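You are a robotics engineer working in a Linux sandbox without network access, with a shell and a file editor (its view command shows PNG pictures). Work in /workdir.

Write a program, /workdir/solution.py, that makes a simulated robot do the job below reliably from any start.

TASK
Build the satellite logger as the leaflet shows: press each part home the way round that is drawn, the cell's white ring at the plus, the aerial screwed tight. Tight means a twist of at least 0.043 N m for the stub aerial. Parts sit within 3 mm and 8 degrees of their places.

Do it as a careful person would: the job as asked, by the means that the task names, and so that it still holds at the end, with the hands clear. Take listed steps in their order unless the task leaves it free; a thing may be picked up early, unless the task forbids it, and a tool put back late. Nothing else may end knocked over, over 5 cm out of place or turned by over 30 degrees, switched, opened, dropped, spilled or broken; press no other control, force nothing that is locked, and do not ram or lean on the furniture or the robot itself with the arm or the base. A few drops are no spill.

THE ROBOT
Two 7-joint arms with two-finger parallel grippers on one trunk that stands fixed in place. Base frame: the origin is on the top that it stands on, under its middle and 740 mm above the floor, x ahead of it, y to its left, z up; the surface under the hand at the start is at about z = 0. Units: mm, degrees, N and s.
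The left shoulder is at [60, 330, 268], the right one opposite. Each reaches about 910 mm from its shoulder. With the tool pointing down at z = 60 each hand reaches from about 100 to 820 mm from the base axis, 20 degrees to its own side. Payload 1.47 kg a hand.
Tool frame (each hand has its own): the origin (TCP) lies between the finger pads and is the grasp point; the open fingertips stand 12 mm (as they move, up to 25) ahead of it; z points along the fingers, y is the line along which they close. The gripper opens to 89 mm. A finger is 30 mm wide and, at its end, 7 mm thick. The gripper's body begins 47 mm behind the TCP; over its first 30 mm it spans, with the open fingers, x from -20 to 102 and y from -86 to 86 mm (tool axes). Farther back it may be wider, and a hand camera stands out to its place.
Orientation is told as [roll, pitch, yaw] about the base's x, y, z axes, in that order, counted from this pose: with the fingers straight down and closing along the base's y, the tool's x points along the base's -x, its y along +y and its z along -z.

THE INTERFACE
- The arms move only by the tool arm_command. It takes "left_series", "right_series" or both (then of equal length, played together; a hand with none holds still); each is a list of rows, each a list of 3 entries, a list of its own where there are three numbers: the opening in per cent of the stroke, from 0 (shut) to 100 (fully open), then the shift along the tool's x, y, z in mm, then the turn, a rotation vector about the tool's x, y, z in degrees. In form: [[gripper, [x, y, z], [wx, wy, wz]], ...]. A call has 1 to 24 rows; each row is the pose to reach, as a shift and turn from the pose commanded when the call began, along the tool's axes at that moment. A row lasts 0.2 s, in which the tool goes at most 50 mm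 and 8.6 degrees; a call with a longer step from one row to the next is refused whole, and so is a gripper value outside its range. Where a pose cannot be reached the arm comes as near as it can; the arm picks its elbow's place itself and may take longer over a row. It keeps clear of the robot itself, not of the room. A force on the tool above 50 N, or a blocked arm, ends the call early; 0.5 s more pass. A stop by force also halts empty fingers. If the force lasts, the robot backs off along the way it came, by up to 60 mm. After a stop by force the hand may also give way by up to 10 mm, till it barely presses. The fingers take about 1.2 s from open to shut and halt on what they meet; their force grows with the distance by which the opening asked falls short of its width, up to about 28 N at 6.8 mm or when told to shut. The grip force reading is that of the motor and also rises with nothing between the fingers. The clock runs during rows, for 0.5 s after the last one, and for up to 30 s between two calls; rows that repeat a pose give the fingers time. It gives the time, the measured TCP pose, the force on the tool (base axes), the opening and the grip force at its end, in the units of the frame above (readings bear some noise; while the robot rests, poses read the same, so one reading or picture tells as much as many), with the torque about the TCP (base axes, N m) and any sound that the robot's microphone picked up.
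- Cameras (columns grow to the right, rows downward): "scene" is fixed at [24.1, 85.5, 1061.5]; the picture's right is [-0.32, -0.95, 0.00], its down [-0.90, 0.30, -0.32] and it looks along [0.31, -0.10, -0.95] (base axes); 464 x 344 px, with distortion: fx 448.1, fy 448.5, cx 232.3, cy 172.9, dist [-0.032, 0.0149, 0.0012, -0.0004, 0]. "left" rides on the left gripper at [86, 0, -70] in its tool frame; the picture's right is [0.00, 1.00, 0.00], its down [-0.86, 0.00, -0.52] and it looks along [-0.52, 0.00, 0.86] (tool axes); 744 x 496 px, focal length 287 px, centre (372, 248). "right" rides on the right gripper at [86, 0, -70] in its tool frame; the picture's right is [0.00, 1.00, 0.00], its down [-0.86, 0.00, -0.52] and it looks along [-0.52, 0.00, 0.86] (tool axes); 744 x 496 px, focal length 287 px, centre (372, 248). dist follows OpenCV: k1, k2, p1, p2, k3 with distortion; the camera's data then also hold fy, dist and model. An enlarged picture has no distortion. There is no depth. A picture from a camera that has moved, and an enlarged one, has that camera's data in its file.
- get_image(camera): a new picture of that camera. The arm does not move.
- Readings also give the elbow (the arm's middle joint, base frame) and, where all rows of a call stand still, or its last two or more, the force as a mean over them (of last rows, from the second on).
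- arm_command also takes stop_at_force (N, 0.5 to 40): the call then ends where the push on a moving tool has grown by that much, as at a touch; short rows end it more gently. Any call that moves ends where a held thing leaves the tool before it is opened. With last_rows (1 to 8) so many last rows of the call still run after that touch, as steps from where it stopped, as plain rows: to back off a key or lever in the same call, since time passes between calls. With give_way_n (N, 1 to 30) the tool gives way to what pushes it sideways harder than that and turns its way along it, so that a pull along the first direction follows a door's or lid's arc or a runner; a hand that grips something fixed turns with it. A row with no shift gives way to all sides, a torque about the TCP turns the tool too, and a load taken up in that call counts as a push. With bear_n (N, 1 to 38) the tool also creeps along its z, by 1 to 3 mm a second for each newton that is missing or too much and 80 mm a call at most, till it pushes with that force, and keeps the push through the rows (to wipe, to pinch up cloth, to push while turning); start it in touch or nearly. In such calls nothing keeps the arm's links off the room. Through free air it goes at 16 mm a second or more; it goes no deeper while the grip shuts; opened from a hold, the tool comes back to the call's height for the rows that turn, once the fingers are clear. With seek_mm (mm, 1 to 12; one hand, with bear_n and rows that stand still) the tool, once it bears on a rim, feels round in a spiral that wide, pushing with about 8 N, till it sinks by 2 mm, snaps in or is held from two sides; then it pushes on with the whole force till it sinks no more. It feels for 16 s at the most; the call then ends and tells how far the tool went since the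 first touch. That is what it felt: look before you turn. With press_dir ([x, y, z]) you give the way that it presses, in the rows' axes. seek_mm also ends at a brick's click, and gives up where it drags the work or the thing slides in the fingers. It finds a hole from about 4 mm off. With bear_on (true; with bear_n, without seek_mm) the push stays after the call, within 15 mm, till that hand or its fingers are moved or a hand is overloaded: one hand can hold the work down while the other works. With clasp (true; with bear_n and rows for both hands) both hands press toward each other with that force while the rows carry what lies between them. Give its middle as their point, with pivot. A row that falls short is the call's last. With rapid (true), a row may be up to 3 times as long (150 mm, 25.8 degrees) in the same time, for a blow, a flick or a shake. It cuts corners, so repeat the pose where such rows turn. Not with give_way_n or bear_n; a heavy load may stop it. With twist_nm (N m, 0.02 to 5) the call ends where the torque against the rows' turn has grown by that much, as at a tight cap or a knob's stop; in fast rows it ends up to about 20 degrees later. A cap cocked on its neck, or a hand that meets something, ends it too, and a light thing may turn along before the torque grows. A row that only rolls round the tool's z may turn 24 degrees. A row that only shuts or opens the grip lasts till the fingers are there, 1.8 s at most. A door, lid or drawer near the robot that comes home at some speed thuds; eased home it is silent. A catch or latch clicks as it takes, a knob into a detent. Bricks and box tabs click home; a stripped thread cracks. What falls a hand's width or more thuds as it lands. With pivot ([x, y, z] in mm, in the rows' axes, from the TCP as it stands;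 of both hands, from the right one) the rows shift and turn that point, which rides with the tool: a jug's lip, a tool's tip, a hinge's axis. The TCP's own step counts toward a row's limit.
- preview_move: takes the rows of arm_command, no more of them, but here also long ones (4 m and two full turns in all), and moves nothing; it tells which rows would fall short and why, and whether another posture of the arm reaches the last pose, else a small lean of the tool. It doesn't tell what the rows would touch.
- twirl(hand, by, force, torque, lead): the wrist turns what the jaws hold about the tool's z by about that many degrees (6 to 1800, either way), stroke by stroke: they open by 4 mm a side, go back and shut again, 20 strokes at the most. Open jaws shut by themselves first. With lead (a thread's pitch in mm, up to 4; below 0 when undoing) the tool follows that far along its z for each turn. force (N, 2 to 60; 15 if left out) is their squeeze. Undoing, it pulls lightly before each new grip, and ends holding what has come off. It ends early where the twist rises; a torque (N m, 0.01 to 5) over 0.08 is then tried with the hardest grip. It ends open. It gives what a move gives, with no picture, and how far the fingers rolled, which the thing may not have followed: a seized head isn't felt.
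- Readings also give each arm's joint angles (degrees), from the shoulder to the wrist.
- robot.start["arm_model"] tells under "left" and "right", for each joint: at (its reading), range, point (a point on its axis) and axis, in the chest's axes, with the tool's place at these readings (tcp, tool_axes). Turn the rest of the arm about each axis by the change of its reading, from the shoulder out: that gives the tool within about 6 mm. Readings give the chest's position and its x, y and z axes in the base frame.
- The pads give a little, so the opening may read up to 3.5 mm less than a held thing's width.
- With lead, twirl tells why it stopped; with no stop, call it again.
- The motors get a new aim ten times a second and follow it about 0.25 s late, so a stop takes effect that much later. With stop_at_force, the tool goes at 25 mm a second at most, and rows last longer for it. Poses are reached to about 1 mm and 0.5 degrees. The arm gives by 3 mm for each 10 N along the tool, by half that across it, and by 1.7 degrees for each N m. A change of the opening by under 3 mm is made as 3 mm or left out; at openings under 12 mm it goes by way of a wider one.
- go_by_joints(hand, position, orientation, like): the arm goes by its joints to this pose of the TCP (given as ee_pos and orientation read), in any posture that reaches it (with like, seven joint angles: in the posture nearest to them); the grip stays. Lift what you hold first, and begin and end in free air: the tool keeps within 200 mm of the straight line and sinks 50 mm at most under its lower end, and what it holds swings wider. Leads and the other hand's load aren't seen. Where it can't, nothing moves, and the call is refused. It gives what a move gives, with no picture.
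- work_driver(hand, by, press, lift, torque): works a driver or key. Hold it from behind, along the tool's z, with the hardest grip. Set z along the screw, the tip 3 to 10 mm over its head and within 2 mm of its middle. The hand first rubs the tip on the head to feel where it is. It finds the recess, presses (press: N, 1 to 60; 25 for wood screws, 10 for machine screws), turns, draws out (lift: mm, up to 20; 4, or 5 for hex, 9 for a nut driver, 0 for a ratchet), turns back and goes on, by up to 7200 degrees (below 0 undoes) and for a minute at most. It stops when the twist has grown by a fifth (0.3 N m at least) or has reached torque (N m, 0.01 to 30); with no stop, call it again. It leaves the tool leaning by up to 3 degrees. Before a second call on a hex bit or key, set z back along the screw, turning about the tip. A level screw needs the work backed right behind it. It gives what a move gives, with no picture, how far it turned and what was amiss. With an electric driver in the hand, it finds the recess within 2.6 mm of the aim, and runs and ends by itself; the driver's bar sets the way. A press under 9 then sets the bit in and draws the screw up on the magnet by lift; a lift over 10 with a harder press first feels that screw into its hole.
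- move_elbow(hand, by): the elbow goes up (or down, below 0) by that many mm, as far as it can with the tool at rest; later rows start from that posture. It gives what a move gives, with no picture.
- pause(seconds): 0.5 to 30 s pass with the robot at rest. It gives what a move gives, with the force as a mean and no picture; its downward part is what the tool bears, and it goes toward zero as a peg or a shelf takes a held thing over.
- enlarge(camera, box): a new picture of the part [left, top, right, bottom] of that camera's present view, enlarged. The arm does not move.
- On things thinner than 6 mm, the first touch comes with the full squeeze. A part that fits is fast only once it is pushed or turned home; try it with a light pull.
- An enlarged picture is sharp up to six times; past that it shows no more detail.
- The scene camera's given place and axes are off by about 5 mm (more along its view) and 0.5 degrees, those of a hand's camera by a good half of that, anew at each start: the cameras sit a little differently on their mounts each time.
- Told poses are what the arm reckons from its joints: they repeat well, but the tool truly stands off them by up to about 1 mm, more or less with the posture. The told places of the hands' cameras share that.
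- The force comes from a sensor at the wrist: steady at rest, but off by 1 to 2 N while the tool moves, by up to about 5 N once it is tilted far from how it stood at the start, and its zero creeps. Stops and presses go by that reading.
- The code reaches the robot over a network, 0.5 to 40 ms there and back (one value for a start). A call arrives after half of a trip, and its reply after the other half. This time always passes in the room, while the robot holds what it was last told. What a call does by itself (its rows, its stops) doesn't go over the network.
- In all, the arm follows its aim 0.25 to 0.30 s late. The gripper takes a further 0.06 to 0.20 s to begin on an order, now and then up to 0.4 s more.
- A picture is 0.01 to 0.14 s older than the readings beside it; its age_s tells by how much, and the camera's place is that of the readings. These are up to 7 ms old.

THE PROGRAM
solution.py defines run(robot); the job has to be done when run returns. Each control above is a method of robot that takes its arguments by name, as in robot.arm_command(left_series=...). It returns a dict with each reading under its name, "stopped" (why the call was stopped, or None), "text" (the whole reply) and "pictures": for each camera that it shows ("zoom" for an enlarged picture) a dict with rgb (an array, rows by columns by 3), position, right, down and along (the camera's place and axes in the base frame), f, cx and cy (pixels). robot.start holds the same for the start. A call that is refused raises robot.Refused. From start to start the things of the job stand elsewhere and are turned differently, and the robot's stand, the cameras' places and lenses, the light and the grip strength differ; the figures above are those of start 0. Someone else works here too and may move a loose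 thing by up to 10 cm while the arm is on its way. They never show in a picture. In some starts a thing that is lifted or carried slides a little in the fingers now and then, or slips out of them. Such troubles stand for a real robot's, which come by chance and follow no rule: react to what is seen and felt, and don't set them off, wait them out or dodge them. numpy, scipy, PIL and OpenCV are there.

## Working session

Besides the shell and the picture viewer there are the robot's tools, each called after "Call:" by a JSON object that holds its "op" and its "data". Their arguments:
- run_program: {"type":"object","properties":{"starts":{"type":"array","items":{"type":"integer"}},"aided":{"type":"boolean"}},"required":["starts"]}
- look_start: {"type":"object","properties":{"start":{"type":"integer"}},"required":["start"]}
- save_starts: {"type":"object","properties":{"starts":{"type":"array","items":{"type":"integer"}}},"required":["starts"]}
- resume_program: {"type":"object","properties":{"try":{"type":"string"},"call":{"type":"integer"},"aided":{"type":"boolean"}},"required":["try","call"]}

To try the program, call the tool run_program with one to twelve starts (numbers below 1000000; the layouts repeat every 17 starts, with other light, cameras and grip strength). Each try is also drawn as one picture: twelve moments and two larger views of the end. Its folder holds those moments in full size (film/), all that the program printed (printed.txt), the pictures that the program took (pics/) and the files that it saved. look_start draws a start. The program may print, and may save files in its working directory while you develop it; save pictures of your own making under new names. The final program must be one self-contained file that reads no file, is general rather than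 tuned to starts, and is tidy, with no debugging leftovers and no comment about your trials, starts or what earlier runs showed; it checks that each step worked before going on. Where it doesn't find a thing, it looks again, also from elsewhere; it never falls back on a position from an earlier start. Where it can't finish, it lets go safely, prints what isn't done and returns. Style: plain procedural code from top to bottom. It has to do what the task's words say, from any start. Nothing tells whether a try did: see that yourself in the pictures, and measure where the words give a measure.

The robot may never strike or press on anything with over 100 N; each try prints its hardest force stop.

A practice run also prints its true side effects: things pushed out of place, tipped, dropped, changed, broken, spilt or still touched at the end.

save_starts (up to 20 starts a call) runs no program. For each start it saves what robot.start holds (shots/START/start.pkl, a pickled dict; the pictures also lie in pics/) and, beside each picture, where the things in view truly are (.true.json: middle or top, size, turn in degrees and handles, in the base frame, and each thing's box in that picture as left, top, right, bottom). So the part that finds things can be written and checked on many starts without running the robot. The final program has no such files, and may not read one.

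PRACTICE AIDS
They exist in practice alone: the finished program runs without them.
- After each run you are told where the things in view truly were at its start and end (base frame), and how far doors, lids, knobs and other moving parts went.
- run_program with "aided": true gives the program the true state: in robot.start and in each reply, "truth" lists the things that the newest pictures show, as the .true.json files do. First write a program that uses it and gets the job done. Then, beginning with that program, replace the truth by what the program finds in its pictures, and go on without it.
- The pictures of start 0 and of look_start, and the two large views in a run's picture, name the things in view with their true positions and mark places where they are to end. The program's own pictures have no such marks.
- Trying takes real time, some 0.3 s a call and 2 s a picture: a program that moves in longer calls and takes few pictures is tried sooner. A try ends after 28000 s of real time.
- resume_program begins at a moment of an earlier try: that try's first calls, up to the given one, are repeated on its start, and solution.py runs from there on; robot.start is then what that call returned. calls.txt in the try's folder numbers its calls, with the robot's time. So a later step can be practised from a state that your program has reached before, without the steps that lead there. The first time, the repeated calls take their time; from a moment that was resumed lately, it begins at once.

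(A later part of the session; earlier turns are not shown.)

```bash
cd /workdir; cat dev/job.py
```

```text
# ---------------------------------------------------------------- handling a part

# How a part may have slid (mm) and swung (degrees) in the fingers, and the aims (mm) at a seat, one after the other.
SLIDES = (0, 3, 6, -3)
SWINGS = (0, -4, 4, -10, 10, -17, 17)
SEARCH = ((0, 0), (0, 0), (1.3, 0), (-1.3, 0), (0, 1.3), (0, -1.3), (2.6, 0), (-2.6, 0), (0, 0))


def squared(part, held):
    """A pose in the hand as the flat pads leave it: square to them and half way between them."""
    axis = held[:3, np.abs(held[1, :3]).argmax()]
    R = Rotation.align_vectors([[0, np.sign(axis[1]), 0]], [axis])[0].as_matrix()
    middle = apply(held, part.grip.middle)
    return shifted(about(middle, R) @ held, [0, -middle[1], 0])


def take_hold(part, plan):
    """Shut the fingers on the part as planned; gives its pose in the hand."""
    hand = plan.hand
    open_to(hand, plan.opening)
    travel(hand, plan.start @ plan.grasp @ frame([0, 0, -22]))
    view = look(hand, apply(plan.start, part.middle), 0.5 * part.size + 22)
    P, share = refine(W.guise, plan.start, [view], (2, 2, 1.5, 1, 0.6), (1.5, 1.5, 0.5, 1, 1, 2),
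                      blockers=assembly(CARRIER_ROUGH))
    log('pre', sb(plan.start, P), share)
    W.failed += [P @ plan.grasp, P @ plan.grasp @ FLIP]
    if share < 0.38:
        raise Trouble("it no longer lies where it was")
    settle(hand, P @ plan.grasp @ frame([0, 0, -7]))
    move(hand, P @ plan.grasp, stride=3, stop_at_force=8)
    log('at', sb(P @ plan.grasp, tool(hand)), st(hand))
    if step_between(tool(hand), P @ plan.grasp)[2] > 2:
        raise Trouble("the fingers met something")
    open_to(hand, 0)
    log('shut', st(hand), plan.size)
    if not (holds(hand) if plan.kind == "shift" else -3.5 < width(hand) - plan.size < 2):
        open_to(hand, plan.opening)
        raise Trouble("the fingers did not close on it")
    del W.failed[-2:]
    return squared(part, np.linalg.inv(tool(hand)) @ P)


def lift(hand):
    if shift(hand, 25 * UP, stride=10) or not holds(hand):
        raise Trouble("it did not come up")


def measure_held(hand, part, held, view, slides=(0,)):
    """The part's pose in the hand as the view shows it. One view shows depth badly, so only the given slides are tried."""
    slender, T, held, results = part.name == "aerial", tool(hand), squared(part, held), []
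    for aside, down, swing_by in [(0, 0, 0)] if slender else product((0, -3, 3), slides, SWINGS):
        start = T @ frame([aside, 0, down]) @ about(apply(held, part.middle), turn("y", swing_by)) @ held
        freedom = (2, 0.5, 0.05, 0.05, 1.5 if swing_by else 0.1, 0.04)
        P, share = refine(part, start, [view], (2.5, 2, 1.5, 1, 0.6, 0.6), freedom, T[:3, :3])
        unlikely = 0.01 * abs(down) + 0.008 * abs(swing_by) + 0.02 * difference(part, P, T @ held)
        results.append((share + 0.7 * colour_share(part, P, [view]) - unlikely, share, np.linalg.inv(T) @ P))
    _, share, measured = max(results, key=lambda result: result[0])
    log('held', sb(np.eye(4), measured @ np.linalg.inv(held)), 'mid', apply(measured, part.middle) - apply(held, part.middle), share, 'plain', results[0][1])
    if not holds(hand) or share < (0.15 if slender else 0.3):
        raise Trouble("it is not in the hand as it should be")
    return measured


def lower_to_touch(hand, depth):
    """Lower the hand in small steps until what it holds rests on something."""
    zero = force(hand)
    for _ in range(int(depth / 0.8)):
        if shift(hand, -0.8 * UP) or (force(hand) - zero)[2] > 1.2:
            return


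def set_down(part, plan, held):
    """Put the part where the plan has it rest, and let go of it."""
    hand = plan.hand
    travel(hand, shifted(plan.goal @ np.linalg.inv(held), 16 * UP))
    if plan.kind == "turn" and not face_down(part, plan.start):
        held = measure_held(hand, part, held, look(hand, apply(tool(hand) @ held, part.middle), 0.5 * part.size + 22), SLIDES)
    settle(hand, shifted(plan.goal @ np.linalg.inv(held), 2.5 * UP))
    lower_to_touch(hand, 7)
    log('down', sb(plan.goal, tool(hand) @ held), st(hand))
    W.last_seen = apply(tool(hand) @ held, part.middle)
    open_to(hand, 2 * np.abs(apply(held, part.hull)[:, 1]).max() + 8)
    move(hand, tool(hand) @ frame([0, 0, -25]))


def drag(part, plan):
    """Rest the shut fingertips lightly on the part and draw it along the floor."""
    hand, T = plan.hand, plan.start @ plan.grasp
    W.failed.append(T)
    open_to(hand, 0)
    travel(hand, shifted(T, 12 * UP))
    settle(hand, shifted(T, 2 * UP))
    lower_to_touch(hand, 12)
    shift(hand, -1.5 * UP)
    log('drag from', st(hand))
    shift(hand, (plan.goal - plan.start)[:3, 3], stride=4, stop_at_force=12)
    log('drag to', st(hand))
    W.last_seen = apply(tool(hand) @ np.linalg.inv(plan.grasp), part.middle)
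    shift(hand, 25 * UP, stride=10)


def press(hand, aim, limit, rim=np.inf):
    """Push straight down over a point, giving way sideways, until something snaps or the push has reached the limit (N).

    A hard stop above the height rim ends the push early. Gives the height of the first touch.
    """
    zero, asked, touch = force(hand), tool(hand)[:3, 3], None
    inward = unit(np.array([60, 330 * SIDE[hand]]) - aim[:2])
    for _ in range(24):
        load, here = force(hand) - zero, tool(hand)[:3, 3]
        touch = here[2] + load[2] / 30 if touch is None and load[2] > 2 else touch
        if W.snapped or load[2] > limit - 2 or here[2] < aim[2] - 4 or (load[2] > 12 and here[2] > max(rim, touch - 0.8)):
            break
        down = min(3.0 if touch is None else 2.2, (limit - load[2]) / 2.4)
        sideways = 0.6 * (aim[:2] - here[:2]) if touch is None else (load[:2] + down * inward) / 6
        stopped = command(hand, [np.r_[np.r_[sideways, -down] @ tool(hand)[:3, :3], 0, 0, 0]])["stopped"]
        asked = tool(hand)[:3, 3] if stopped else asked + np.r_[sideways, -down]
        log('  press', np.round(tool(hand)[:3, 3] - aim, 1), np.round(force(hand) - zero, 1))
        if stopped:
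            break
    shift(hand, 0.85 * (tool(hand)[:3, 3] - asked), stride=6)
    log('  eased', np.round(tool(hand)[:3, 3] - aim, 1), np.round(force(hand) - zero, 1))
    return touch


def gap_at_seat(hand, part, seat):
    """How far the part stands above its seat, as the hand's camera shows it; infinite if it is not in the seat."""
    goal = W.carrier @ seat
    view = look(hand, apply(goal, part.middle), 50)
    sight_carrier(view, [(part, goal), (part, shifted(goal, 5 * UP))])
    goal = W.carrier @ seat
    P, share = max((refine(part, shifted(goal, gap * UP), [view], (2, 1.5, 1, 0.6, 0.6), (0.4, 0.4, 4, 2, 2, 2))
                    for gap in (0, 2.5, 5, 7.5)), key=lambda result: result[1])
    log('gap', sb(goal, P), share)
    return P[2, 3] - goal[2, 3] if share > 0.4 else np.inf


def enter(part, plan, held, entry):
    """Bring the part over its seat and push it in, at least so far that it stays there.

    Where it stands up on the rim, that tells how far it reaches out of the hand; it is then aimed anew.
    """
    hand, local, slides = plan.hand, np.linalg.inv(W.carrier) @ plan.goal, SLIDES
    travel(hand, shifted(W.carrier @ local @ np.linalg.inv(held), (entry + 12) * UP))
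    for offset in SEARCH:
        view = look(hand, apply(W.carrier @ local, part.middle * (part.name != "aerial")) + 8 * UP, 50)
        held = measure_held(hand, part, held, view, slides)
        if not sight_carrier(view, [(part, tool(hand) @ held)]):
            regain_carrier(hand)
            travel(hand, shifted(W.carrier @ local @ np.linalg.inv(held), (entry + 12) * UP))
            continue
        home = W.carrier @ local @ np.linalg.inv(held) @ frame([*offset, 0])
        settle(hand, shifted(home, (entry + 6) * UP))
        W.snapped = False
        touch = press(hand, home[:3, 3], 11 if part.name == "aerial" else 30, home[2, 3] + entry - 3)
        left, early = tool(hand)[2, 3] - home[2, 3], np.nan if touch is None else touch - home[2, 3] - entry
        log('enter', part.name, offset, 'early', early, 'left', left, W.snapped)
        if W.snapped or left < (2 if early < -2 and not part.round else entry - 3.5 + np.clip(early, 0, 1)):
            return
        if early > -2 and left > entry + early - 1:
            held, slides = frame([0, 0, early]) @ held, (0,)
        shift(hand, 12 * UP)
    raise Trouble("it would not go into its seat")


def screw_tight(hand):
    """Twirl the aerial down its thread, then turn on by degrees; tells whether the wrist felt well over the twist asked for."""
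    for _ in range(5):
        log('before twirl', joints(hand))
        stopped = call("twirl", hand=hand, by=720, force=15, torque=0.06, lead=0.7)["stopped"]
        W.opening[hand] = width(hand)
        log('twirl', st(hand), joints(hand))
        if width(hand) < 4:
            raise Trouble("it has left the fingers")
        if stopped:
            zero, twists = np.array(W.readings[hand + "_wrist_torque"]), [0, 0]
            open_to(hand, 0)
            while len(twists) < 10 and np.mean(twists[-2:]) < 0.075:
                command(hand, [[0, 0, 0, 0, 0, np.radians(3)]])
                twists.append((zero - W.readings[hand + "_wrist_torque"]) @ tool(hand)[:3, 2])
            log('twists', np.array(twists))
            if np.mean(twists[-2:]) > 0.06:
                return True
    return False


def press_from_above(hand, part, seat):
    """Push the part home with the tips of the shut fingers."""
    goal = W.carrier @ seat
    T = frame([*goal[:2, 3], apply(goal, part.hull)[:, 2].max() + fingertip(0)], tool(hand)[:3, :3])
    move(hand, shifted(T, 22 * UP))
    open_to(hand, 0)
    settle(hand, shifted(T, 9 * UP))
    press(hand, T[:3, 3], 45)
    shift(hand, 15 * UP)
    open_to(hand, 45)


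def make_fast(part, plan, seat):
    """Screw the part tight or push it home in its seat, let go of it, and see that it sits there."""
    hand = plan.hand
    fast = screw_tight(hand) if part.name == "aerial" else W.snapped
    open_to(hand, plan.size + 6)
    W.last_seen = apply(W.carrier @ seat, part.middle)
    shift(hand, 22 * UP)
    gap = gap_at_seat(hand, part, seat)
    if not fast and part.name != "aerial" and gap < np.inf:
        press_from_above(hand, part, seat)
        gap = gap_at_seat(hand, part, seat)
    if not (fast and gap < 2.5 if part.name == "aerial" else W.snapped or gap < 1.2):
        raise Trouble("it does not sit home")


def let_go(hand):
    """Get the hand clear after a mishap; what it still holds is laid on a bare place, or else right below."""
    if holds(hand):
        shift(hand, 25 * UP)
        for place, yaw in product(free_places(tool(hand)[:3, 3]), (0, 45, -45, 90, -90)):
            T = frame(place + 75 * UP, turn("z", yaw) @ tool(hand)[:3, :3])
            if strain(hand, T) + hand_cost(shifted(T, -40 * UP), width(hand) + 8) < 4:
                with suppress(Trouble):
                    travel(hand, T)
                break
        shift(hand, (W.floor[cells(tool(hand)[:3, 3])] + 10 - tool(hand)[2, 3]) * UP, stride=3, stop_at_force=6)
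    W.last_seen = tool(hand)[:3, 3] if W.opening[hand] == 0 else W.last_seen
    open_to(hand, max(W.opening[hand], width(hand) + 8))
    if tool(hand)[2, 3] < CRUISE - 10:
        move(hand, tool(hand) @ frame([0, 0, -25]))


def withdraw(hand):
    """Take the hand well clear of the work."""
    open_to(hand, max(W.opening[hand], width(hand) + 8))
    move(hand, hover(hand, tool(hand), 280))


def mount(part, seat, entry):
    """Find a part, turn it upright if need be, and make it fast in its seat."""
    W.last_seen, W.failed, W.looks, W.shifts, W.contrast_before = None, [], [], 0, W.contrast
    W.barred = {hand: [] for hand in HANDS}
    for _ in range(16):
        try:
            P = find(part, W.last_seen)
            W.last_seen, W.snapped = apply(P, part.middle), False
            plan = choose_plan(part, P, W.carrier @ seat)
            log('plan', part.name, plan.hand, plan.kind, plan.cost, 'lean', angle_between((plan.start @ plan.grasp)[:3, 2], -UP), 'to tilt', tilt(plan.goal, seat), plan.goal[:3, 3])
            if plan.kind == "drag":
                drag(part, plan)
                continue
            held = take_hold(part, plan)
            if plan.kind != "seat":
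                lift(plan.hand)
                set_down(part, plan, held)
                W.shifts = W.shifts + 1 if plan.kind == "shift" else 0
                continue
            if difference(part, P, shifted(W.carrier @ seat, 1.5 * UP)) > 3.5:
                lift(plan.hand)
                enter(part, plan, held, entry)
            make_fast(part, plan, seat)
            W.seated.append((part, seat))
            map_fixed_things()
            return
        except (Trouble, W.robot.Refused) as trouble:
            print(f"{part.name}: {trouble}; trying again")
            log('trouble', st(W.active))
            let_go(W.active)
    raise Lost(f"all attempts at the {part.name} failed")


def get_ready(robot):
    """Set up what the program knows, and look over the workplace."""
    W.robot, W.readings, W.active, W.snapped, W.way_back = robot, dict(robot.start), "left", False, {}
    W.opening, W.correction = {hand: 88.8 for hand in HANDS}, {hand: np.eye(4) for hand in HANDS}
    W.carrier, W.contrast, W.surveys, W.seated, W.calibrated, W.barred = None, None, 0, [], [], {hand: [] for hand in HANDS}
    scene = call("get_image", camera="scene")["pictures"]["scene"]
    W.mat = find_mat([make_view(scene, gain=white_balance([scene["rgb"]]))])
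    W.leaflet, W.loose = W.mat @ frame([160, 0, 0]), np.zeros(CELLS, np.float32)
    map_fixed_things()
    W.parked = {hand: limbs(hand, posture(hand, parking_pose(hand))) for hand in HANDS}
    for _ in range(3):
        try:
            park(other(W.active))
            survey()
            return
        except Trouble as trouble:
            print(f"{trouble}; trying again")
    raise Lost("the workplace could not be made out")


def run(robot):
    """Take the leaflet's steps in their order, and leave the hands clear."""
    try:
        get_ready(robot)
        for name, seat, entry in STEPS[len(W.seated):]:
            mount(PARTS[name], seat, entry)
            log('DONE', name)
    except (Lost, Trouble, robot.Refused) as reason:
        print(f"Stopped: {reason}. Not done:", ", ".join(name for name, _, _ in STEPS[len(W.seated):]))
    finally:
        dump()
    with suppress(robot.Refused):
        withdraw(W.active)
```

```bash
cd /workdir; cat dev/plan.py; cat dev/t15.py; cat dev/dbg.py
```

```text
# ---------------------------------------------------------------- choosing a grasp

FLIP = frame(rotation=turn("z", 180))


def tool_axes(closing, ahead, lean):
    """The tool's axes, closing along one direction and pointing along another, then leant about the first."""
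    ahead = Rotation.from_rotvec(lean * closing, degrees=True).apply(unit(ahead - (ahead @ closing) * closing))
    return np.c_[np.cross(closing, ahead), closing, ahead]


def best_grasp(part, solid, R, P, cost_at_goal, stretch=1, skew=0):
    """The best grasp of one of the part's solids with the tool turned by R, which closes along an axis of the part.

    Stretch lets the pads take it nearer its end.
    Skew turns the fingers about the vertical; their squeeze may bring the part round.
    """
    axis, ahead = np.abs(R[:, 1]).argmax(), R[:, 2]
    across, along = np.delete(np.diag(solid.half), axis, axis=0)
    across = across * (axis == 2 or not part.round)
    points = np.array([a * across + b * along for a, b in product(np.linspace(-1, 1, 11), repeat=2)])
    askew, size = about(solid.middle, Rotation.from_rotvec(skew * P[2, :3], degrees=True).as_matrix()), 2 * solid.half[axis]
    aside, depth = (values.ravel() for values in np.meshgrid(stretch * np.arange(-15, 16, 1.5), np.arange(-6, 13, 0.75)))
    least = 1.3 if solid.half[2] < 1 else 0  # the very tips ride up over the edge of a thin board

    def cover(local):
        return (np.interp(15.5 - np.abs(local[:, 0] - aside[:, None]), (0, 3), (0, 1))
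                * np.interp(depth[:, None] - local[:, 2], (least, 4), (0, 1)))

    covered = cover(points @ R)
    off_centre = covered @ ((points + solid.middle - part.middle) @ R[:, 0]) / (covered.sum(1) + 1e-9)
    ends = [(points + side * size * R[:, 1]) @ askew[:3, :3] @ R for side in (-0.5, 0.5) if skew]
    share = np.min([values.mean(1) for values in (covered, *map(cover, ends))], axis=0) + 1e-9
    origins = solid.middle + np.outer(aside, R[:, 0]) + np.outer(depth - fingertip(size), ahead)
    cost = np.where(share < 0.15, np.inf, -np.log(share)) + ((off_centre / 12) ** 2 + (aside / 25) ** 2) / stretch
    cost += 0.005 * depth + cost_at_goal(origins[:, None] + gripper(round(size - 2)).tips @ R.T)
    span = max(size, 2 * np.abs((part.hull - solid.middle) @ askew[:3, :3] @ R[:, 1]).max()) if skew else size
    options = []
    for opening in np.minimum(span + np.array([5, 9]), 88):
        back = (fingertip(size) - fingertip(opening)) * ahead
        tips = (origins + back)[:, None] + gripper(round(opening)).tips @ R.T
        total = cost + crowding(apply(P @ askew, tips)) + 1.5 / max(opening - span, 0.01) + abs(skew) / 15
        pose = askew @ frame(origins[total.argmin()], R)
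        options.append(SimpleNamespace(cost=total.min(), pose=pose, size=size, opening=opening))
    return min(options, key=lambda option: option.cost)


def hand_cost(T, opening):
    """Cost of the hand at a pose and on its last stretch towards it."""
    points = gripper(round(opening)).points
    return crowding(apply(T, points + [[[0, 0, 0]], [[0, 0, -22]]])).max() + (angle_between(T[:3, 2], -UP) / 60) ** 2


def rests(part, axis):
    """The angles about its x or y axis at which the part rests on a level top."""
    outline = part.hull[:, [1 - axis, 2]] - part.middle[[1 - axis, 2]]
    outline = outline[ConvexHull(outline).vertices]
    angles = []
    for a, b in zip(outline, np.roll(outline, -1, axis=0)):
        along = unit(b - a)
        if min(-a @ along, b @ along) > 0.14 * abs(a @ [along[1], -along[0]]):
            angles.append(np.degrees(np.arctan2(along[1], along[0])) * (1 if axis else -1))
    return angles


def standing(part, R, place):
    """Pose of the part, turned by R, on the floor at a place."""
    return frame(np.r_[place[:2] - (R @ part.middle)[:2], place[2] - (part.hull @ R[2]).min()], R)


def twins(part, P):
    """The poses in which the part looks the same as in P, as far as they matter for a grasp."""
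    if not part.round:
        return [P]
    if abs(P[2, 2]) > 0.9:
        return [P @ frame(rotation=turn("z", yaw)) for yaw in range(0, 180, 30)]
    level = unit(np.cross(UP, P[:3, 2]))
    return [frame(P[:3, 3], np.c_[np.cross(level, P[:3, 2]), level, P[:3, 2]])]


def approaches(P, grasp):
    """Both ways round and with both hands: the cost, the hand and the grasp's pose in the part's frame."""
    for G in (grasp.pose, grasp.pose @ FLIP):
        cost = grasp.cost + hand_cost(P @ G, grasp.opening) + likeness_cost(P @ G, W.failed, 8, 20)
        for hand in HANDS if cost < np.inf else ():
            total = cost + strain(hand, P @ G) + 0.15 * (hand != W.active)
            if total < np.inf:
                yield total, hand, G


def seat_cost(part, hand, T, size):
    """Cost of the hand's pose at the seat; to screw, the wrist needs room to both sides."""
    cost = hand_cost(T, size + 5) + strain(hand, T)
    if part.name == "aerial" and cost < np.inf:
        cost += (posture(hand, T)[6] / 30) ** 2
    return cost


def direct_plans(part, P, seat):
    """Ways to take the part so that it goes into its seat with the fingers pointing down."""
    lean = 90 * round(seat[2, 0])
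    for start in twins(part, P):
        for axis in (1,) if part.round else (0, 1):
            R = tool_axes(np.eye(3)[axis], -UP, lean)
            grasp = best_grasp(part, part.grip, R, start, lambda tips: crowding(apply(seat, tips)))
            goals = twins(part, seat) + [T @ FLIP for T in twins(part, seat)] if part.round and lean == 0 else [seat]
            for cost, hand, G in approaches(start, grasp):
                ends = [seat_cost(part, hand, goal @ G, grasp.size) for goal in goals]
                yield SimpleNamespace(cost=cost + min(ends), hand=hand, start=start, grasp=G, size=grasp.size,
                                      opening=grasp.opening, goal=goals[np.argmin(ends)], kind="seat")


def free_places(near):
    """Some bare, level places, the nearest to a point first."""
    edges = grown(W.floor.astype(np.uint8), 1) > W.floor
    handy = (GRID[..., 0] > 130) & (within_mat(W.mat, GRID) > -120)
    bare = (np.maximum(W.fixed, W.loose) <= W.floor.clip(0, MAT_TOP)) & ~edges & handy
    room = cv2.distanceTransform(bare.astype(np.uint8), cv2.DIST_L2, 5)
    merit = np.where(room > 22, room.clip(0, 42) + W.floor - np.linalg.norm(GRID - near, axis=-1) / 25, -np.inf)
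    places = []
    while merit.max() > -np.inf and len(places) < 10:
        best = np.unravel_index(merit.argmax(), CELLS)
        places.append(GRID[best] + W.floor[best] * UP)
        merit[window(places[-1], 70)] = -np.inf
    return places


def level_cost(points):
    """Cost of each set of points above a bare top at height zero; what reaches below it means letting go higher up."""
    room = points[..., 2].min(-1)
    return np.where(room < -32, np.inf, np.where(room < 0.8, 1.2 - room / 10, np.exp(-room.clip(0) / 0.8)))


def face_down(part, P):
    return part.name in MODULES and P[2, 2] < -0.77


def carries(part, start, rest, R, **options):
    """Ways to take the part with the tool turned by R and to hold it as in rest; a module on its face is taken by its plug."""
    by_plug = face_down(part, start)
    solid = part.solids[1] if by_plug else part.bounds if abs(R[2, 1]) > 0.9 else part.grip

    def cost_at_rest(tips):
        return level_cost(apply(rest, tips)) + np.where(by_plug & (tips[..., 2].max(1) > -1), np.inf, 0)

    grasp = best_grasp(part, solid, R, start, cost_at_rest, **options)
    for cost, hand, G in approaches(start, grasp):
        points = apply(rest @ G, gripper(round(grasp.size + 5)).points)
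        cost += level_cost(points) + (angle_between((rest @ G)[:3, 2], -UP) / 60) ** 2 + 3.5
        yield SimpleNamespace(cost=cost, hand=hand, start=start, grasp=G, size=grasp.size, opening=grasp.opening,
                              goal=shifted(rest, max(0, 0.8 - points[:, 2].min()) * UP), kind="shift" if options else "turn")


def turnings(part, start, seat):
    """Ways to set the part down nearer upright; a module on its face is let go as soon as it would tip the right way."""
    for axis in (1,) if part.round else (0, 1):
        steep = min(75, np.degrees(np.arctan2(part.bounds.half[1 - axis], part.middle[2])) - 13)
        angles = rests(part, axis) + [steep, -steep, steep - 7, 7 - steep] * int(face_down(part, start))
        for angle in angles if abs(start[2, axis]) < 0.4 else ():
            rest = standing(part, turn("xy"[axis], angle), np.zeros(3))
            for lean in range(-180, 180, 5) if tilt(rest, seat) < tilt(start, seat) - 20 else ():
                R = tool_axes(np.eye(3)[axis], -UP, lean)
                slants = [angle_between(-T[2, :3], R[:, 2]) for T in (start, rest)]
                if max(slants) < 70 and sum(slants) < 125:
                    yield from carries(part, start, rest, R)


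def shiftings(part, start, leans, skews):
    """Ways to fetch the part out of a tight place and to set it down as it lies."""
    rest = standing(part, start[:3, :3], np.zeros(3))
    skews = (0,) if part.round and abs(start[2, 2]) > 0.9 else skews
    for axis in (1, 2) if part.round else (0, 1, 2):
        for lean, skew in product(leans, skews) if abs(start[2, axis]) < 0.4 else ():
            R = tool_axes(np.eye(3)[axis], -start[2, :3], lean)
            yield from carries(part, start, rest, R, stretch=1 + part.size / 44, skew=skew)


def tilt(P, seat):
    """By how many degrees a part in the pose P is tilted from the way it sits in its seat."""
    return angle_between(P[2, :3], seat[2, :3])


def awkwardness(hand, P, seat):
    """Cost of coming at a part that lies tilted from half way between above and its own top."""
    top = P[:3, :3] @ seat[2, :3]
    if top[2] > 0.95:
        return 0
    closing = unit(np.cross(UP, top + 1e-6))
    ahead = Rotation.from_rotvec(40 * closing, degrees=True).apply(-UP)
    T = frame(P[:3, 3] - 35 * ahead, np.c_[np.cross(closing, ahead), closing, ahead])
    return min(3, *(strain(hand, T @ G) + hand_cost(T @ G, 35) for G in (np.eye(4), FLIP)))


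def staged_plans(P, seat, takes):
    """The best of these takes, each with places in the open where a hand that can reach the seat takes the part anew."""
    able = [hand for hand in HANDS if min(strain(hand, pointing_down(seat[:3, 3], yaw)) for yaw in (90, 270)) < 1.5]
    places = [place for place in free_places((P[:3, 3] + seat[:3, 3]) / 2)
              if any(260 < np.hypot(*(place[:2] - [60, 330 * SIDE[hand]])) < 600 for hand in able or HANDS)]
    takes = [(take.cost + tilt(take.goal, seat) / 10 + 5 * W.shifts * (take.kind == "shift"), take) for take in takes]
    for least, take in sorted(takes, key=lambda entry: entry[0])[:5]:
        for rank, place in enumerate(places[:4]):
            for goal in (frame(place, turn("z", yaw)) @ take.goal for yaw in range(0, 360, 30)):
                cost = least + 0.1 * rank + crowding(apply(goal @ take.grasp, gripper(round(take.size + 5)).points))
                if cost < least + 3:
                    cost += strain(take.hand, goal @ take.grasp) + awkwardness(take.hand, goal, seat)
                    yield SimpleNamespace(**{**vars(take), "cost": cost, "goal": goal})


def draggings(part, P, seat):
    """Ways to draw the part into the open under the shut fingertips."""
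    corners, middle = apply(P, part.hull), apply(P, part.middle)

    def way_cost(way):
        hemmed = np.maximum(W.fixed, W.loose)[window(middle + way, part.size / 2 + 25)] > corners[:, 2].min() + 3
        return crowding(corners + 3 * UP + np.outer((0.3, 0.6, 1), way)[:, None]).mean() + 10 * hemmed.mean() - way[0] / 50

    way = min((50 * turn("z", yaw)[:, 0] for yaw in range(0, 360, 15)), key=way_cost)
    for hand, yaw, lean in product(HANDS, range(0, 360, 15), range(-60, 61, 10)):
        R = tool_axes(turn("z", yaw)[:, 1], -UP, lean)
        T = frame([*middle[:2], corners[:, 2].max()] - R @ [-15.5 * np.sign(R[2, 0].round(2)), 0, fingertip(0)], R)
        cost = 12 + tilt(P, seat) / 10 + 5 * W.shifts + way_cost(way) + likeness_cost(T, W.failed, 8, 20)
        for pose in (T, shifted(T, way)):
            cost += (hand_cost(pose, 0) + strain(hand, pose)) / 2 if cost < np.inf else 0
        yield SimpleNamespace(cost=cost, hand=hand, start=P, grasp=np.linalg.inv(P) @ T, goal=shifted(P, way), kind="drag")


def choose_plan(part, P, seat):
    """The cheapest next move for a part in the pose P: into its seat, a turn nearer upright, or a way into the open."""
    plans, starts = list(direct_plans(part, P, seat)), twins(part, P)
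    if all(plan.cost > 4.5 for plan in plans):
        plans += staged_plans(P, seat, (take for start in starts for take in turnings(part, start, seat)))
    for bound, leans, skews in ((4.5, range(-60, 61, 15), range(-40, 41, 20)), (8, range(-65, 66, 5), range(-30, 31, 10))):
        if all(plan.cost > bound + tilt(P, seat) / 10 for plan in plans):
            plans += staged_plans(P, seat, (take for start in starts for take in shiftings(part, start, leans, skews)))
    if all(plan.cost > 12 + tilt(P, seat) / 10 for plan in plans):
        plans += draggings(part, P, seat)
    if all(plan.cost == np.inf for plan in plans):
        raise Trouble("no way to grip it")
    return min(plans, key=lambda plan: plan.cost)

# dev only: drags chosen parts once before mounting them, and spoils the known carrier pose once
STEPS = [s for s in STEPS if s[0] in ('terminal', 'controller', 'charger')][1:]
DRAG = {'terminal', 'controller', 'charger'}
def choose_plan(part, P, seat, _choose=choose_plan):
    if part.name in DRAG:
        DRAG.remove(part.name); plan = min(draggings(part, P, seat), key=lambda p: p.cost)
        log('TEST DRAG', part.name, plan.cost, P[:3, 3], (plan.goal - P)[:3, 3])
        if plan.cost < np.inf: return plan
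    return _choose(part, P, seat)
def enter(part, plan, held, entry, _enter=enter):
    if part.name == 'controller':
        D = about(W.carrier[:3, 3], turn('z', 9)); D[:3, 3] += [14, -18, 0]
        W.carrier = D @ W.carrier; plan.goal = D @ plan.goal; log('TEST CARRIER')
    return _enter(part, plan, held, entry)
import pickle, time
np.set_printoptions(suppress=True, precision=2, linewidth=200)
NCALL = [0]
PICS = []
def log(*a):
    _print('[%d %.0f]' % (NCALL[0], W.readings.get('t', 0)), *[np.round(x, 2) if isinstance(x, (float, np.floating)) else x for x in a], flush=True, file=LOG)
_print = print
LOG = open('log.txt', 'w')
def print(*a):
    log('PRINT', *a)
    if 'trying again' not in str(a): _print(*a)
def st(h): return 'p %s f %s tq %s w %.1f' % (np.round(tool(h)[:3, 3], 1), np.round(force(h), 1), W.readings[h + '_wrist_torque'], width(h))
def sb(A, B): return np.round(step_between(A, B) * [1, 1, 1, 57.3, 57.3, 57.3], 1)
def extra(r): return ' | '.join(l for l in r['text'].split('\n') if not l.startswith(('left_', 'right_', 'chest', 't:', 'stops so far', 'left joints', 'right joints')))
_call = call
LAST = []
def call(name, **a):
    try: r = _call(name, **a)
    except W.robot.Refused as e:
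        log('   REFUSED', name, str(e)[:400], {k: np.round(v, 0) for k, v in a.items() if k in ('position', 'like')}, joints(a.get('hand', W.active)))
        raise
    NCALL[0] += 1
    e = extra(r) if 'pictures' not in r or not r['pictures'] else ''
    if e or r.get('stopped'): log('   !', name, str(r.get('stopped'))[:110], e[:200] if not r.get('stopped') else '')
    LAST[:] = r.get('truth') or LAST
    return r
_take = take_picture
def take_picture(hand, point=None, radius=None):
    p = _take(hand, point, radius)
    PICS.append(dict({k: v for k, v in p.items() if k not in ('fingers', 'rgb')}, tool=tool(hand), width=width(hand), call=NCALL[0], point=point, truth=[t for t in LAST if 'shirt' not in t['name']], label=getattr(W, 'label', None),
                     jpg=cv2.imencode('.png', p['rgb'])[1]))
    return p
def dump():
    import resource, os
    log('memory', resource.getrusage(resource.RUSAGE_SELF).ru_maxrss // 1024, 'cpu', time.process_time(), os.cpu_count())
    state = {k: v for k, v in vars(W).items() if k in ('mat', 'carrier', 'leaflet', 'correction', 'gain', 'active', 'opening')}
    state['seated'] = [(p.name, s) for p, s in W.seated]
    state['loose'] = getattr(W, 'loose', np.zeros(1)).astype(np.uint8)
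    pickle.dump((state, PICS), open('dump.pkl', 'wb'))
```

```bash
cd /workdir; cat runs/048_start1009/log.txt | cut -c1-260 | tail -70; cat runs/048_start1009/printed.txt | tail; cat tmp/d.sh
```

```text
[343 740]    ! arm_command None left hand out of reach, approached as far as the arm can: row 2 (row 2: the arm would meet the robot's body; short by 4.0 mm and 0.0 degrees)
[344 740]    ! arm_command None left hand out of reach, approached as far as the arm can: row 1 (row 1: the arm would meet the robot's body; short by 8.0 mm and 0.0 degrees)
[345 741]    ! arm_command None left hand out of reach, approached as far as the arm can: row 1 (row 1: the arm would meet the robot's body; short by 9.0 mm and 0.0 degrees)
[346 742]    ! arm_command None left hand out of reach, approached as far as the arm can: row 1 (row 1: the arm would meet the robot's body; short by 9.0 mm and 0.0 degrees)
[347 742]    ! arm_command None left hand out of reach, approached as far as the arm can: row 1 (row 1: the arm would meet the robot's body; short by 9.0 mm and 0.0 degrees)
[347 742] PRINT terminal: the hand did not get to its place; trying again
[347 742] trouble p [ 134.  -252.8   38.2] f [ 0.8  0.5 -0.3] tq [-0.04, 0.14, -0.08] w 34.8
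[360 763] inspect terminal [ 112.81 -275.6     4.56] [ 113.25 -276.46    5.64] evidence 0.93 tilt 89.84
[360 763] plan terminal left drag 28.6 lean 60.0 to tilt 89.84 [ 164.46 -280.24    5.62]
[366 790]    ! arm_command None left hand out of reach, approached as far as the arm can: row 3 (row 3: the arm would meet the robot's body; short by 31.0 mm and 0.0 degrees)
[367 790]    ! arm_command None left hand out of reach, approached as far as the arm can: row 2 (row 2: the arm would meet the robot's body; short by 5.0 mm and 0.0 degrees)
[368 791]    ! arm_command None left hand out of reach, approached as far as the arm can: row 1 (row 1: the arm would meet the robot's body; short by 23.0 mm and 0.0 degrees)
[369 792]    ! arm_command None left hand out of reach, approached as far as the arm can: row 1 (row 1: the arm would meet the robot's body; short by 23.0 mm and 0.0 degrees)
[370 793]    ! arm_command None left hand out of reach, approached as far as the arm can: row 1 (row 1: the arm would meet the robot's body; short by 23.0 mm and 0.0 degrees)
[371 793]    ! arm_command None left hand out of reach, approached as far as the arm can: row 1 (row 1: the arm would meet the robot's body; short by 23.0 mm and 0.0 degrees)
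[371 793] PRINT terminal: the hand did not get to its place; trying again
[371 793] trouble p [ 143.2 -259.4   72.4] f [ 0.6  0.4 -0.3] tq [-0.03, 0.13, -0.04] w 0.0
[389 825] inspect terminal [ 143.2 -259.4   72.4] [ 112.54 -276.15    5.07] evidence 0.83 tilt 91.25
[389 825] plan terminal right drag 29.5 lean 40.0 to tilt 91.25 [ 163.78 -279.92    5.15]
[393 848]    ! arm_command None right hand out of reach, approached as far as the arm can: row 2 (row 2: the arm would meet the robot's body; short by 21.0 mm and 0.0 degrees)
[394 849]    ! arm_command None right hand out of reach, approached as far as the arm can: row 2 (row 2: the arm would meet the robot's body; short by 6.0 mm and 0.0 degrees)
[395 850]    ! arm_command None right hand out of reach, approached as far as the arm can: row 1 (row 1: the arm would meet the robot's body; short by 36.0 mm and 0.0 degrees)
[396 850]    ! arm_command None right hand out of reach, approached as far as the arm can: row 1 (row 1: the arm would meet the robot's body; short by 36.0 mm and 0.0 degrees)
[397 851]    ! arm_command None right hand out of reach, approached as far as the arm can: row 1 (row 1: the arm would meet the robot's body; short by 36.0 mm and 0.0 degrees)
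[398 852]    ! arm_command None right hand out of reach, approached as far as the arm can: row 1 (row 1: the arm would meet the robot's body; short by 36.0 mm and 0.0 degrees)
[398 852] PRINT terminal: the hand did not get to its place; trying again
[398 852] trouble p [ 135.  -253.4   95.9] f [ 0.4 -0.2  0.1] tq [0.02, 0.07, -0.05] w 0.0
[411 871] inspect terminal [ 135.  -253.4   95.9] [ 112.95 -276.33    5.49] evidence 0.91 tilt 89.68
[411 871] plan terminal left drag 30.51 lean 60.0 to tilt 89.68 [ 164.15 -280.11    5.46]
[418 901]    ! arm_command None left hand out of reach, approached as far as the arm can: row 3 (row 3: the arm would meet the robot's body; short by 28.0 mm and 0.0 degrees)
[419 903]    ! arm_command None left hand out of reach, approached as far as the arm can: row 2 (row 2: the arm would meet the robot's body; short by 5.0 mm and 0.0 degrees)
[420 904]    ! arm_command None left hand out of reach, approached as far as the arm can: row 1 (row 1: the arm would meet the robot's body; short by 21.0 mm and 0.0 degrees)
[421 904]    ! arm_command None left hand out of reach, approached as far as the arm can: row 1 (row 1: the arm would meet the robot's body; short by 21.0 mm and 0.0 degrees)
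[422 905]    ! arm_command None left hand out of reach, approached as far as the arm can: row 1 (row 1: the arm would meet the robot's body; short by 21.0 mm and 0.0 degrees)
[423 906]    ! arm_command None left hand out of reach, approached as far as the arm can: row 1 (row 1: the arm would meet the robot's body; short by 21.0 mm and 0.0 degrees)
[423 906] PRINT terminal: the hand did not get to its place; trying again
[423 906] trouble p [ 129.1 -248.1   69.7] f [ 0.7  0.6 -0.3] tq [-0.06, 0.15, -0.09] w 0.0
[437 931] inspect terminal [ 129.1 -248.1   69.7] [ 112.42 -276.54    5.79] evidence 0.85 tilt 91.84
[437 931] plan terminal left shift 29.75 lean 60.02 to tilt 91.84 [ 379.88 -293.8    14.87]
[442 960]    ! arm_command None left hand out of reach, approached as far as the arm can: row 3 (row 3: the arm would meet the robot's body; short by 7.0 mm and 0.0 degrees)
[443 960] pre [ 1.2  0.2 -0.8  0.6 -0.   0.1] 0.87
[444 961]    ! arm_command None left hand out of reach, approached as far as the arm can: row 2 (row 2: the arm would meet the robot's body; short by 5.0 mm and 0.0 degrees)
[445 962]    ! arm_command None left hand out of reach, approached as far as the arm can: row 1 (row 1: the arm would meet the robot's body; short by 12.0 mm and 0.0 degrees)
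[446 962]    ! arm_command None left hand out of reach, approached as far as the arm can: row 1 (row 1: the arm would meet the robot's body; short by 12.0 mm and 0.0 degrees)
[447 963]    ! arm_command None left hand out of reach, approached as far as the arm can: row 1 (row 1: the arm would meet the robot's body; short by 12.0 mm and 0.0 degrees)
[448 964]    ! arm_command None left hand out of reach, approached as far as the arm can: row 1 (row 1: the arm would meet the robot's body; short by 12.0 mm and 0.0 degrees)
[448 964] PRINT terminal: the hand did not get to its place; trying again
[448 964] trouble p [ 153.6 -262.2   43.9] f [ 0.6  0.3 -0.4] tq [-0.03, 0.13, -0.02] w 30.0
[466 993] inspect terminal [ 112.42 -276.54    5.79] [ 113.04 -275.69    5.01] evidence 0.88 tilt 91.28
[466 993] plan terminal right drag 32.4 lean 40.0 to tilt 91.28 [ 164.28 -279.45    5.09]
[469 1016]    ! arm_command None right hand out of reach, approached as far as the arm can: row 2 (row 2: the arm would meet the robot's body; short by 19.0 mm and 0.0 degrees)
[470 1017]    ! arm_command None right hand out of reach, approached as far as the arm can: row 2 (row 2: the arm would meet the robot's body; short by 5.0 mm and 0.0 degrees)
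[471 1018]    ! arm_command None right hand out of reach, approached as far as the arm can: row 1 (row 1: the arm would meet the robot's body; short by 35.0 mm and 0.0 degrees)
[472 1018]    ! arm_command None right hand out of reach, approached as far as the arm can: row 1 (row 1: the arm would meet the robot's body; short by 35.0 mm and 0.0 degrees)
[473 1019]    ! arm_command None right hand out of reach, approached as far as the arm can: row 1 (row 1: the arm would meet the robot's body; short by 35.0 mm and 0.0 degrees)
[474 1020]    ! arm_command None right hand out of reach, approached as far as the arm can: row 1 (row 1: the arm would meet the robot's body; short by 35.0 mm and 0.0 degrees)
[474 1020] PRINT terminal: the hand did not get to its place; trying again
[474 1020] trouble p [ 135.3 -253.7   93.7] f [ 0.4 -0.1  0.3] tq [0.02, 0.06, -0.05] w 0.0
[489 1043] inspect terminal [ 135.3 -253.7   93.7] [ 112.53 -275.96    4.57] evidence 0.84 tilt 91.2
[489 1043] plan terminal left drag 33.29 lean 60.0 to tilt 91.2 [ 163.75 -279.72    4.64]
[495 1076]    ! arm_command None left hand out of reach, approached as far as the arm can: row 3 (row 3: the arm would meet the robot's body; short by 33.0 mm and 0.0 degrees)
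[496 1077]    ! arm_command None left hand out of reach, approached as far as the arm can: row 2 (row 2: the arm would meet the robot's body; short by 5.0 mm and 0.0 degrees)
[497 1078]    ! arm_command None left hand out of reach, approached as far as the arm can: row 1 (row 1: the arm would meet the robot's body; short by 22.0 mm and 0.0 degrees)
[498 1079]    ! arm_command None left hand out of reach, approached as far as the arm can: row 1 (row 1: the arm would meet the robot's body; short by 23.0 mm and 0.0 degrees)
[499 1079]    ! arm_command None left hand out of reach, approached as far as the arm can: row 1 (row 1: the arm would meet the robot's body; short by 23.0 mm and 0.0 degrees)
[500 1080]    ! arm_command None left hand out of reach, approached as far as the arm can: row 1 (row 1: the arm would meet the robot's body; short by 23.0 mm and 0.0 degrees)
[500 1080] PRINT terminal: the hand did not get to its place; trying again
[500 1080] trouble p [ 141.4 -259.6   71.9] f [ 0.5  0.6 -0.4] tq [-0.04, 0.13, -0.02] w 0.0
[502 1082] PRINT Stopped: all attempts at the terminal failed. Not done: terminal, controller, charger
[502 1082] memory 524 cpu 297.39 2
Stopped: all attempts at the terminal failed. Not done: terminal, controller, charger
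#!/bin/bash
# story of a run in brief: tmp/d.sh 042_start89 FROM TO
awk -v a=${2:-0} -v b=${3:-99999} '{n=substr($1,2)+0} n>=a&&n<=b' /workdir/runs/$1/log.txt | grep -E "PRINT|TEST|plan|inspect|survey|DONE|  ! .*(stopped|reach)" | grep -v "test drop" | python3 -c "
import sys,re
for l in sys.stdin:
    l=re.sub(r'^\[(\d+) \d+\]',r'\1',l.strip()); l=re.sub(r'(\d)\.\d+(?=[ \]])',lambda m:m[0] if 0 else m[0],l)
    l=re.sub(r'\[([^\]]*)\]',lambda m:'['+' '.join(str(round(float(x))) for x in m[1].split())+']',l)
    l=re.sub(r'survey.*','SURVEY',l); l=re.sub(r'inspect \w+ \[[^\]]*\]','see',l); l=re.sub(r'(tilt|lean) (\d+)\.\d+',r'\1 \2',l)
    print(re.sub(' +',' ',l.replace('; trying again','').replace('PRINT ','').replace('share ',''))[:110],end=' | ' if 'DONE' not in l and 'TEST' not in l else '\n')
print()"
```

```bash
cd /workdir; head -75 runs/048_start1009/log.txt | cut -c1-230
```

```text
[56 111] survey [337.93  33.86  -0.  ] [308.82  33.01  31.5 ] [502.04  -5.67   0.  ]
[65 149] inspect terminal [ 156.27 -219.66    4.99] [ 155.95 -219.83    4.94] evidence 0.92 tilt 91.38
[65 149] TEST DRAG terminal 21.72 [ 158.58 -216.87    5.03] [ 0. 50.  0.]
[65 149] plan terminal right drag 21.72 lean 30.0 to tilt 91.38 [ 158.58 -166.87    5.03]
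[74 169] drag from p [ 155.4 -220.6   41.6] f [-0.9 -1.6  7.6] tq [0.0, 0.1, -0.04] w 0.0
[75 171]    ! arm_command stopped in row 8 (right hand): the force on the tool changed by as much as was asked; the commanded pose now l 
[75 171] drag to p [ 156.2 -195.7   41. ] f [ 0.3 -0.2 -0.4] tq [0.0, 0.07, -0.02] w 0.0
[88 190] inspect terminal [ 156.81 -195.01    5.18] [  83.25 -193.02   11.17] evidence 0.0 tilt 60.46
[117 241] survey [337.9   34.26  -0.  ] [308.82  33.01  31.5 ] [502.04  -5.67   0.  ]
[132 278] inspect terminal [ 119. -273.    0.] [ 112.91 -275.73    4.59] evidence 0.88 tilt 91.29
[132 278] plan terminal right drag 21.75 lean 40.0 to tilt 91.29 [ 164.15 -279.5     4.68]
[135 298]    ! arm_command None right hand out of reach, approached as far as the arm can: row 2 (row 2: the arm would meet the robot's body; short by 19.0 mm and 0.0 degrees)
[136 299]    ! arm_command None right hand out of reach, approached as far as the arm can: row 2 (row 2: the arm would meet the robot's body; short by 6.0 mm and 0.0 degrees)
[137 300]    ! arm_command None right hand out of reach, approached as far as the arm can: row 1 (row 1: the arm would meet the robot's body; short by 36.0 mm and 0.0 degrees)
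[138 301]    ! arm_command None right hand out of reach, approached as far as the arm can: row 1 (row 1: the arm would meet the robot's body; short by 36.0 mm and 0.0 degrees)
[139 302]    ! arm_command None right hand out of reach, approached as far as the arm can: row 1 (row 1: the arm would meet the robot's body; short by 36.0 mm and 0.0 degrees)
[140 302]    ! arm_command None right hand out of reach, approached as far as the arm can: row 1 (row 1: the arm would meet the robot's body; short by 36.0 mm and 0.0 degrees)
[140 302] PRINT terminal: the hand did not get to its place; trying again
[140 302] trouble p [ 135.4 -253.6   94.7] f [ 0.3 -0.3  0. ] tq [0.03, 0.06, -0.05] w 0.0
[153 321] inspect terminal [ 135.4 -253.6   94.7] [ 113.21 -275.96    6.1 ] evidence 0.9 tilt 89.64
[153 321] plan terminal left shift 21.1 lean 55.0 to tilt 89.64 [441.87 -63.84  14.45]
[159 349]    ! arm_command None left hand out of reach, approached as far as the arm can: row 3 (row 3: the arm would meet the robot's body; short by 6.0 mm and 0.0 degrees)
[160 349] pre [ 0.4  0.1 -0.9 -0.6 -0.3  0.1] 0.85
[161 350]    ! arm_command None left hand out of reach, approached as far as the arm can: row 2 (row 2: the arm would meet the robot's body; short by 6.0 mm and 0.0 degrees)
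[162 350]    ! arm_command None left hand out of reach, approached as far as the arm can: row 1 (row 1: the arm would meet the robot's body; short by 13.0 mm and 0.0 degrees)
[163 351]    ! arm_command None left hand out of reach, approached as far as the arm can: row 1 (row 1: the arm would meet the robot's body; short by 13.0 mm and 0.0 degrees)
[164 352]    ! arm_command None left hand out of reach, approached as far as the arm can: row 1 (row 1: the arm would meet the robot's body; short by 13.0 mm and 0.0 degrees)
[165 353]    ! arm_command None left hand out of reach, approached as far as the arm can: row 1 (row 1: the arm would meet the robot's body; short by 13.0 mm and 0.0 degrees)
[165 353] PRINT terminal: the hand did not get to its place; trying again
[165 353] trouble p [ 148.7 -259.7   46.2] f [0.6 0.  0. ] tq [0.02, 0.09, -0.08] w 31.9
[178 374] inspect terminal [ 113.21 -275.96    6.1 ] [ 113.33 -276.33    5.72] evidence 0.91 tilt 89.94
[178 374] plan terminal left shift 22.83 lean 50.0 to tilt 89.94 [ 426.93 -135.66   14.48]
[184 402]    ! arm_command None left hand out of reach, approached as far as the arm can: row 4 (row 4: the arm would meet the robot's body; short by 8.0 mm and 0.0 degrees)
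[185 402] pre [-0.2  0.  -0.5 -0.9 -0.4  0.3] 0.85
[186 403]    ! arm_command None left hand out of reach, approached as far as the arm can: row 2 (row 2: the arm would meet the robot's body; short by 5.0 mm and 0.0 degrees)
[187 404]    ! arm_command None left hand out of reach, approached as far as the arm can: row 1 (row 1: the arm would meet the robot's body; short by 14.0 mm and 0.0 degrees)
[188 405]    ! arm_command None left hand out of reach, approached as far as the arm can: row 1 (row 1: the arm would meet the robot's body; short by 14.0 mm and 0.0 degrees)
[189 406]    ! arm_command None left hand out of reach, approached as far as the arm can: row 1 (row 1: the arm would meet the robot's body; short by 14.0 mm and 0.0 degrees)
[190 406]    ! arm_command None left hand out of reach, approached as far as the arm can: row 1 (row 1: the arm would meet the robot's body; short by 14.0 mm and 0.0 degrees)
[190 406] PRINT terminal: the hand did not get to its place; trying again
[190 406] trouble p [ 141.6 -255.9   49.3] f [ 0.8  0.4 -0.1] tq [-0.02, 0.14, -0.05] w 33.6
[208 437] inspect terminal [ 113.33 -276.33    5.72] [ 112.82 -275.91    4.78] evidence 0.88 tilt 91.45
[208 437] plan terminal left drag 24.32 lean 60.0 to tilt 91.45 [ 164.06 -279.67    4.88]
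[214 465]    ! arm_command None left hand out of reach, approached as far as the arm can: row 3 (row 3: the arm would meet the robot's body; short by 28.0 mm and 0.0 degrees)
[215 466]    ! arm_command None left hand out of reach, approached as far as the arm can: row 2 (row 2: the arm would meet the robot's body; short by 5.0 mm and 0.0 degrees)
[216 466]    ! arm_command None left hand out of reach, approached as far as the arm can: row 1 (row 1: the arm would meet the robot's body; short by 22.0 mm and 0.0 degrees)
[217 467]    ! arm_command None left hand out of reach, approached as far as the arm can: row 1 (row 1: the arm would meet the robot's body; short by 22.0 mm and 0.0 degrees)
[218 468]    ! arm_command None left hand out of reach, approached as far as the arm can: row 1 (row 1: the arm would meet the robot's body; short by 22.0 mm and 0.0 degrees)
[219 469]    ! arm_command None left hand out of reach, approached as far as the arm can: row 1 (row 1: the arm would meet the robot's body; short by 22.0 mm and 0.0 degrees)
[219 469] PRINT terminal: the hand did not get to its place; trying again
[219 469] trouble p [ 135.8 -252.6   70.9] f [ 1.   0.1 -0.1] tq [0.0, 0.15, -0.12] w 0.0
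[237 500] inspect terminal [ 135.8 -252.6   70.9] [ 112.43 -276.09    4.92] evidence 0.82 tilt 91.35
[237 500] plan terminal right drag 25.18 lean 40.0 to tilt 91.35 [ 163.66 -279.85    5.01]
[241 521]    ! arm_command None right hand out of reach, approached as far as the arm can: row 2 (row 2: the arm would meet the robot's body; short by 22.0 mm and 0.0 degrees)
[242 522]    ! arm_command None right hand out of reach, approached as far as the arm can: row 2 (row 2: the arm would meet the robot's body; short by 3.0 mm and 0.0 degrees)
[243 522]    ! arm_command None right hand out of reach, approached as far as the arm can: row 1 (row 1: the arm would meet the robot's body; short by 35.0 mm and 0.0 degrees)
[244 523]    ! arm_command None right hand out of reach, approached as far as the arm can: row 1 (row 1: the arm would meet the robot's body; short by 35.0 mm and 0.0 degrees)
[245 524]    ! arm_command None right hand out of reach, approached as far as the arm can: row 1 (row 1: the arm would meet the robot's body; short by 35.0 mm and 0.0 degrees)
[246 524]    ! arm_command None right hand out of reach, approached as far as the arm can: row 1 (row 1: the arm would meet the robot's body; short by 35.0 mm and 0.0 degrees)
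[246 524] PRINT terminal: the hand did not get to its place; trying again
[246 524] trouble p [ 134.7 -253.1   94.5] f [ 0.3 -0.2 -0.1] tq [0.03, 0.05, -0.03] w 0.0
[259 543] inspect terminal [ 134.7 -253.1   94.5] [ 113.18 -276.35    5.49] evidence 0.91 tilt 89.61
[259 543] plan terminal left drag 25.38 lean 60.0 to tilt 89.61 [ 164.39 -280.12    5.46]
[266 573]    ! arm_command None left hand out of reach, approached as far as the arm can: row 3 (row 3: the arm would meet the robot's body; short by 28.0 mm and 0.0 degrees)
[267 574]    ! arm_command None left hand out of reach, approached as far as the arm can: row 2 (row 2: the arm would meet the robot's body; short by 5.0 mm and 0.0 degrees)
[268 574]    ! arm_command None left hand out of reach, approached as far as the arm can: row 1 (row 1: the arm would meet the robot's body; short by 21.0 mm and 0.0 degrees)
[269 575]    ! arm_command None left hand out of reach, approached as far as the arm can: row 1 (row 1: the arm would meet the robot's body; short by 21.0 mm and 0.0 degrees)
[270 576]    ! arm_command None left hand out of reach, approached as far as the arm can: row 1 (row 1: the arm would meet the robot's body; short by 21.0 mm and 0.0 degrees)
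[271 577]    ! arm_command None left hand out of reach, approached as far as the arm can: row 1 (row 1: the arm would meet the robot's body; short by 21.0 mm and 0.0 degrees)
[271 577] PRINT terminal: the hand did not get to its place; trying again
[271 577] trouble p [ 129.4 -249.3   70.5] f [0.8 0.1 0. ] tq [0.0, 0.12, -0.12] w 0.0
[285 600] inspect terminal [ 129.4 -249.3   70.5] [ 112.36 -276.62    5.66] evidence 0.86 tilt 91.66
[285 600] plan terminal left shift 26.14 lean 50.02 to tilt 91.66 [ 427.88 -133.8    14.83]
[290 631]    ! arm_command None left hand out of reach, approached as far as the arm can: row 4 (row 4: the arm would meet the robot's body; short by 11.0 mm and 0.0 degrees)
[291 631] pre [ 1.   0.  -0.7  0.   0.2  0.2] 0.84
```

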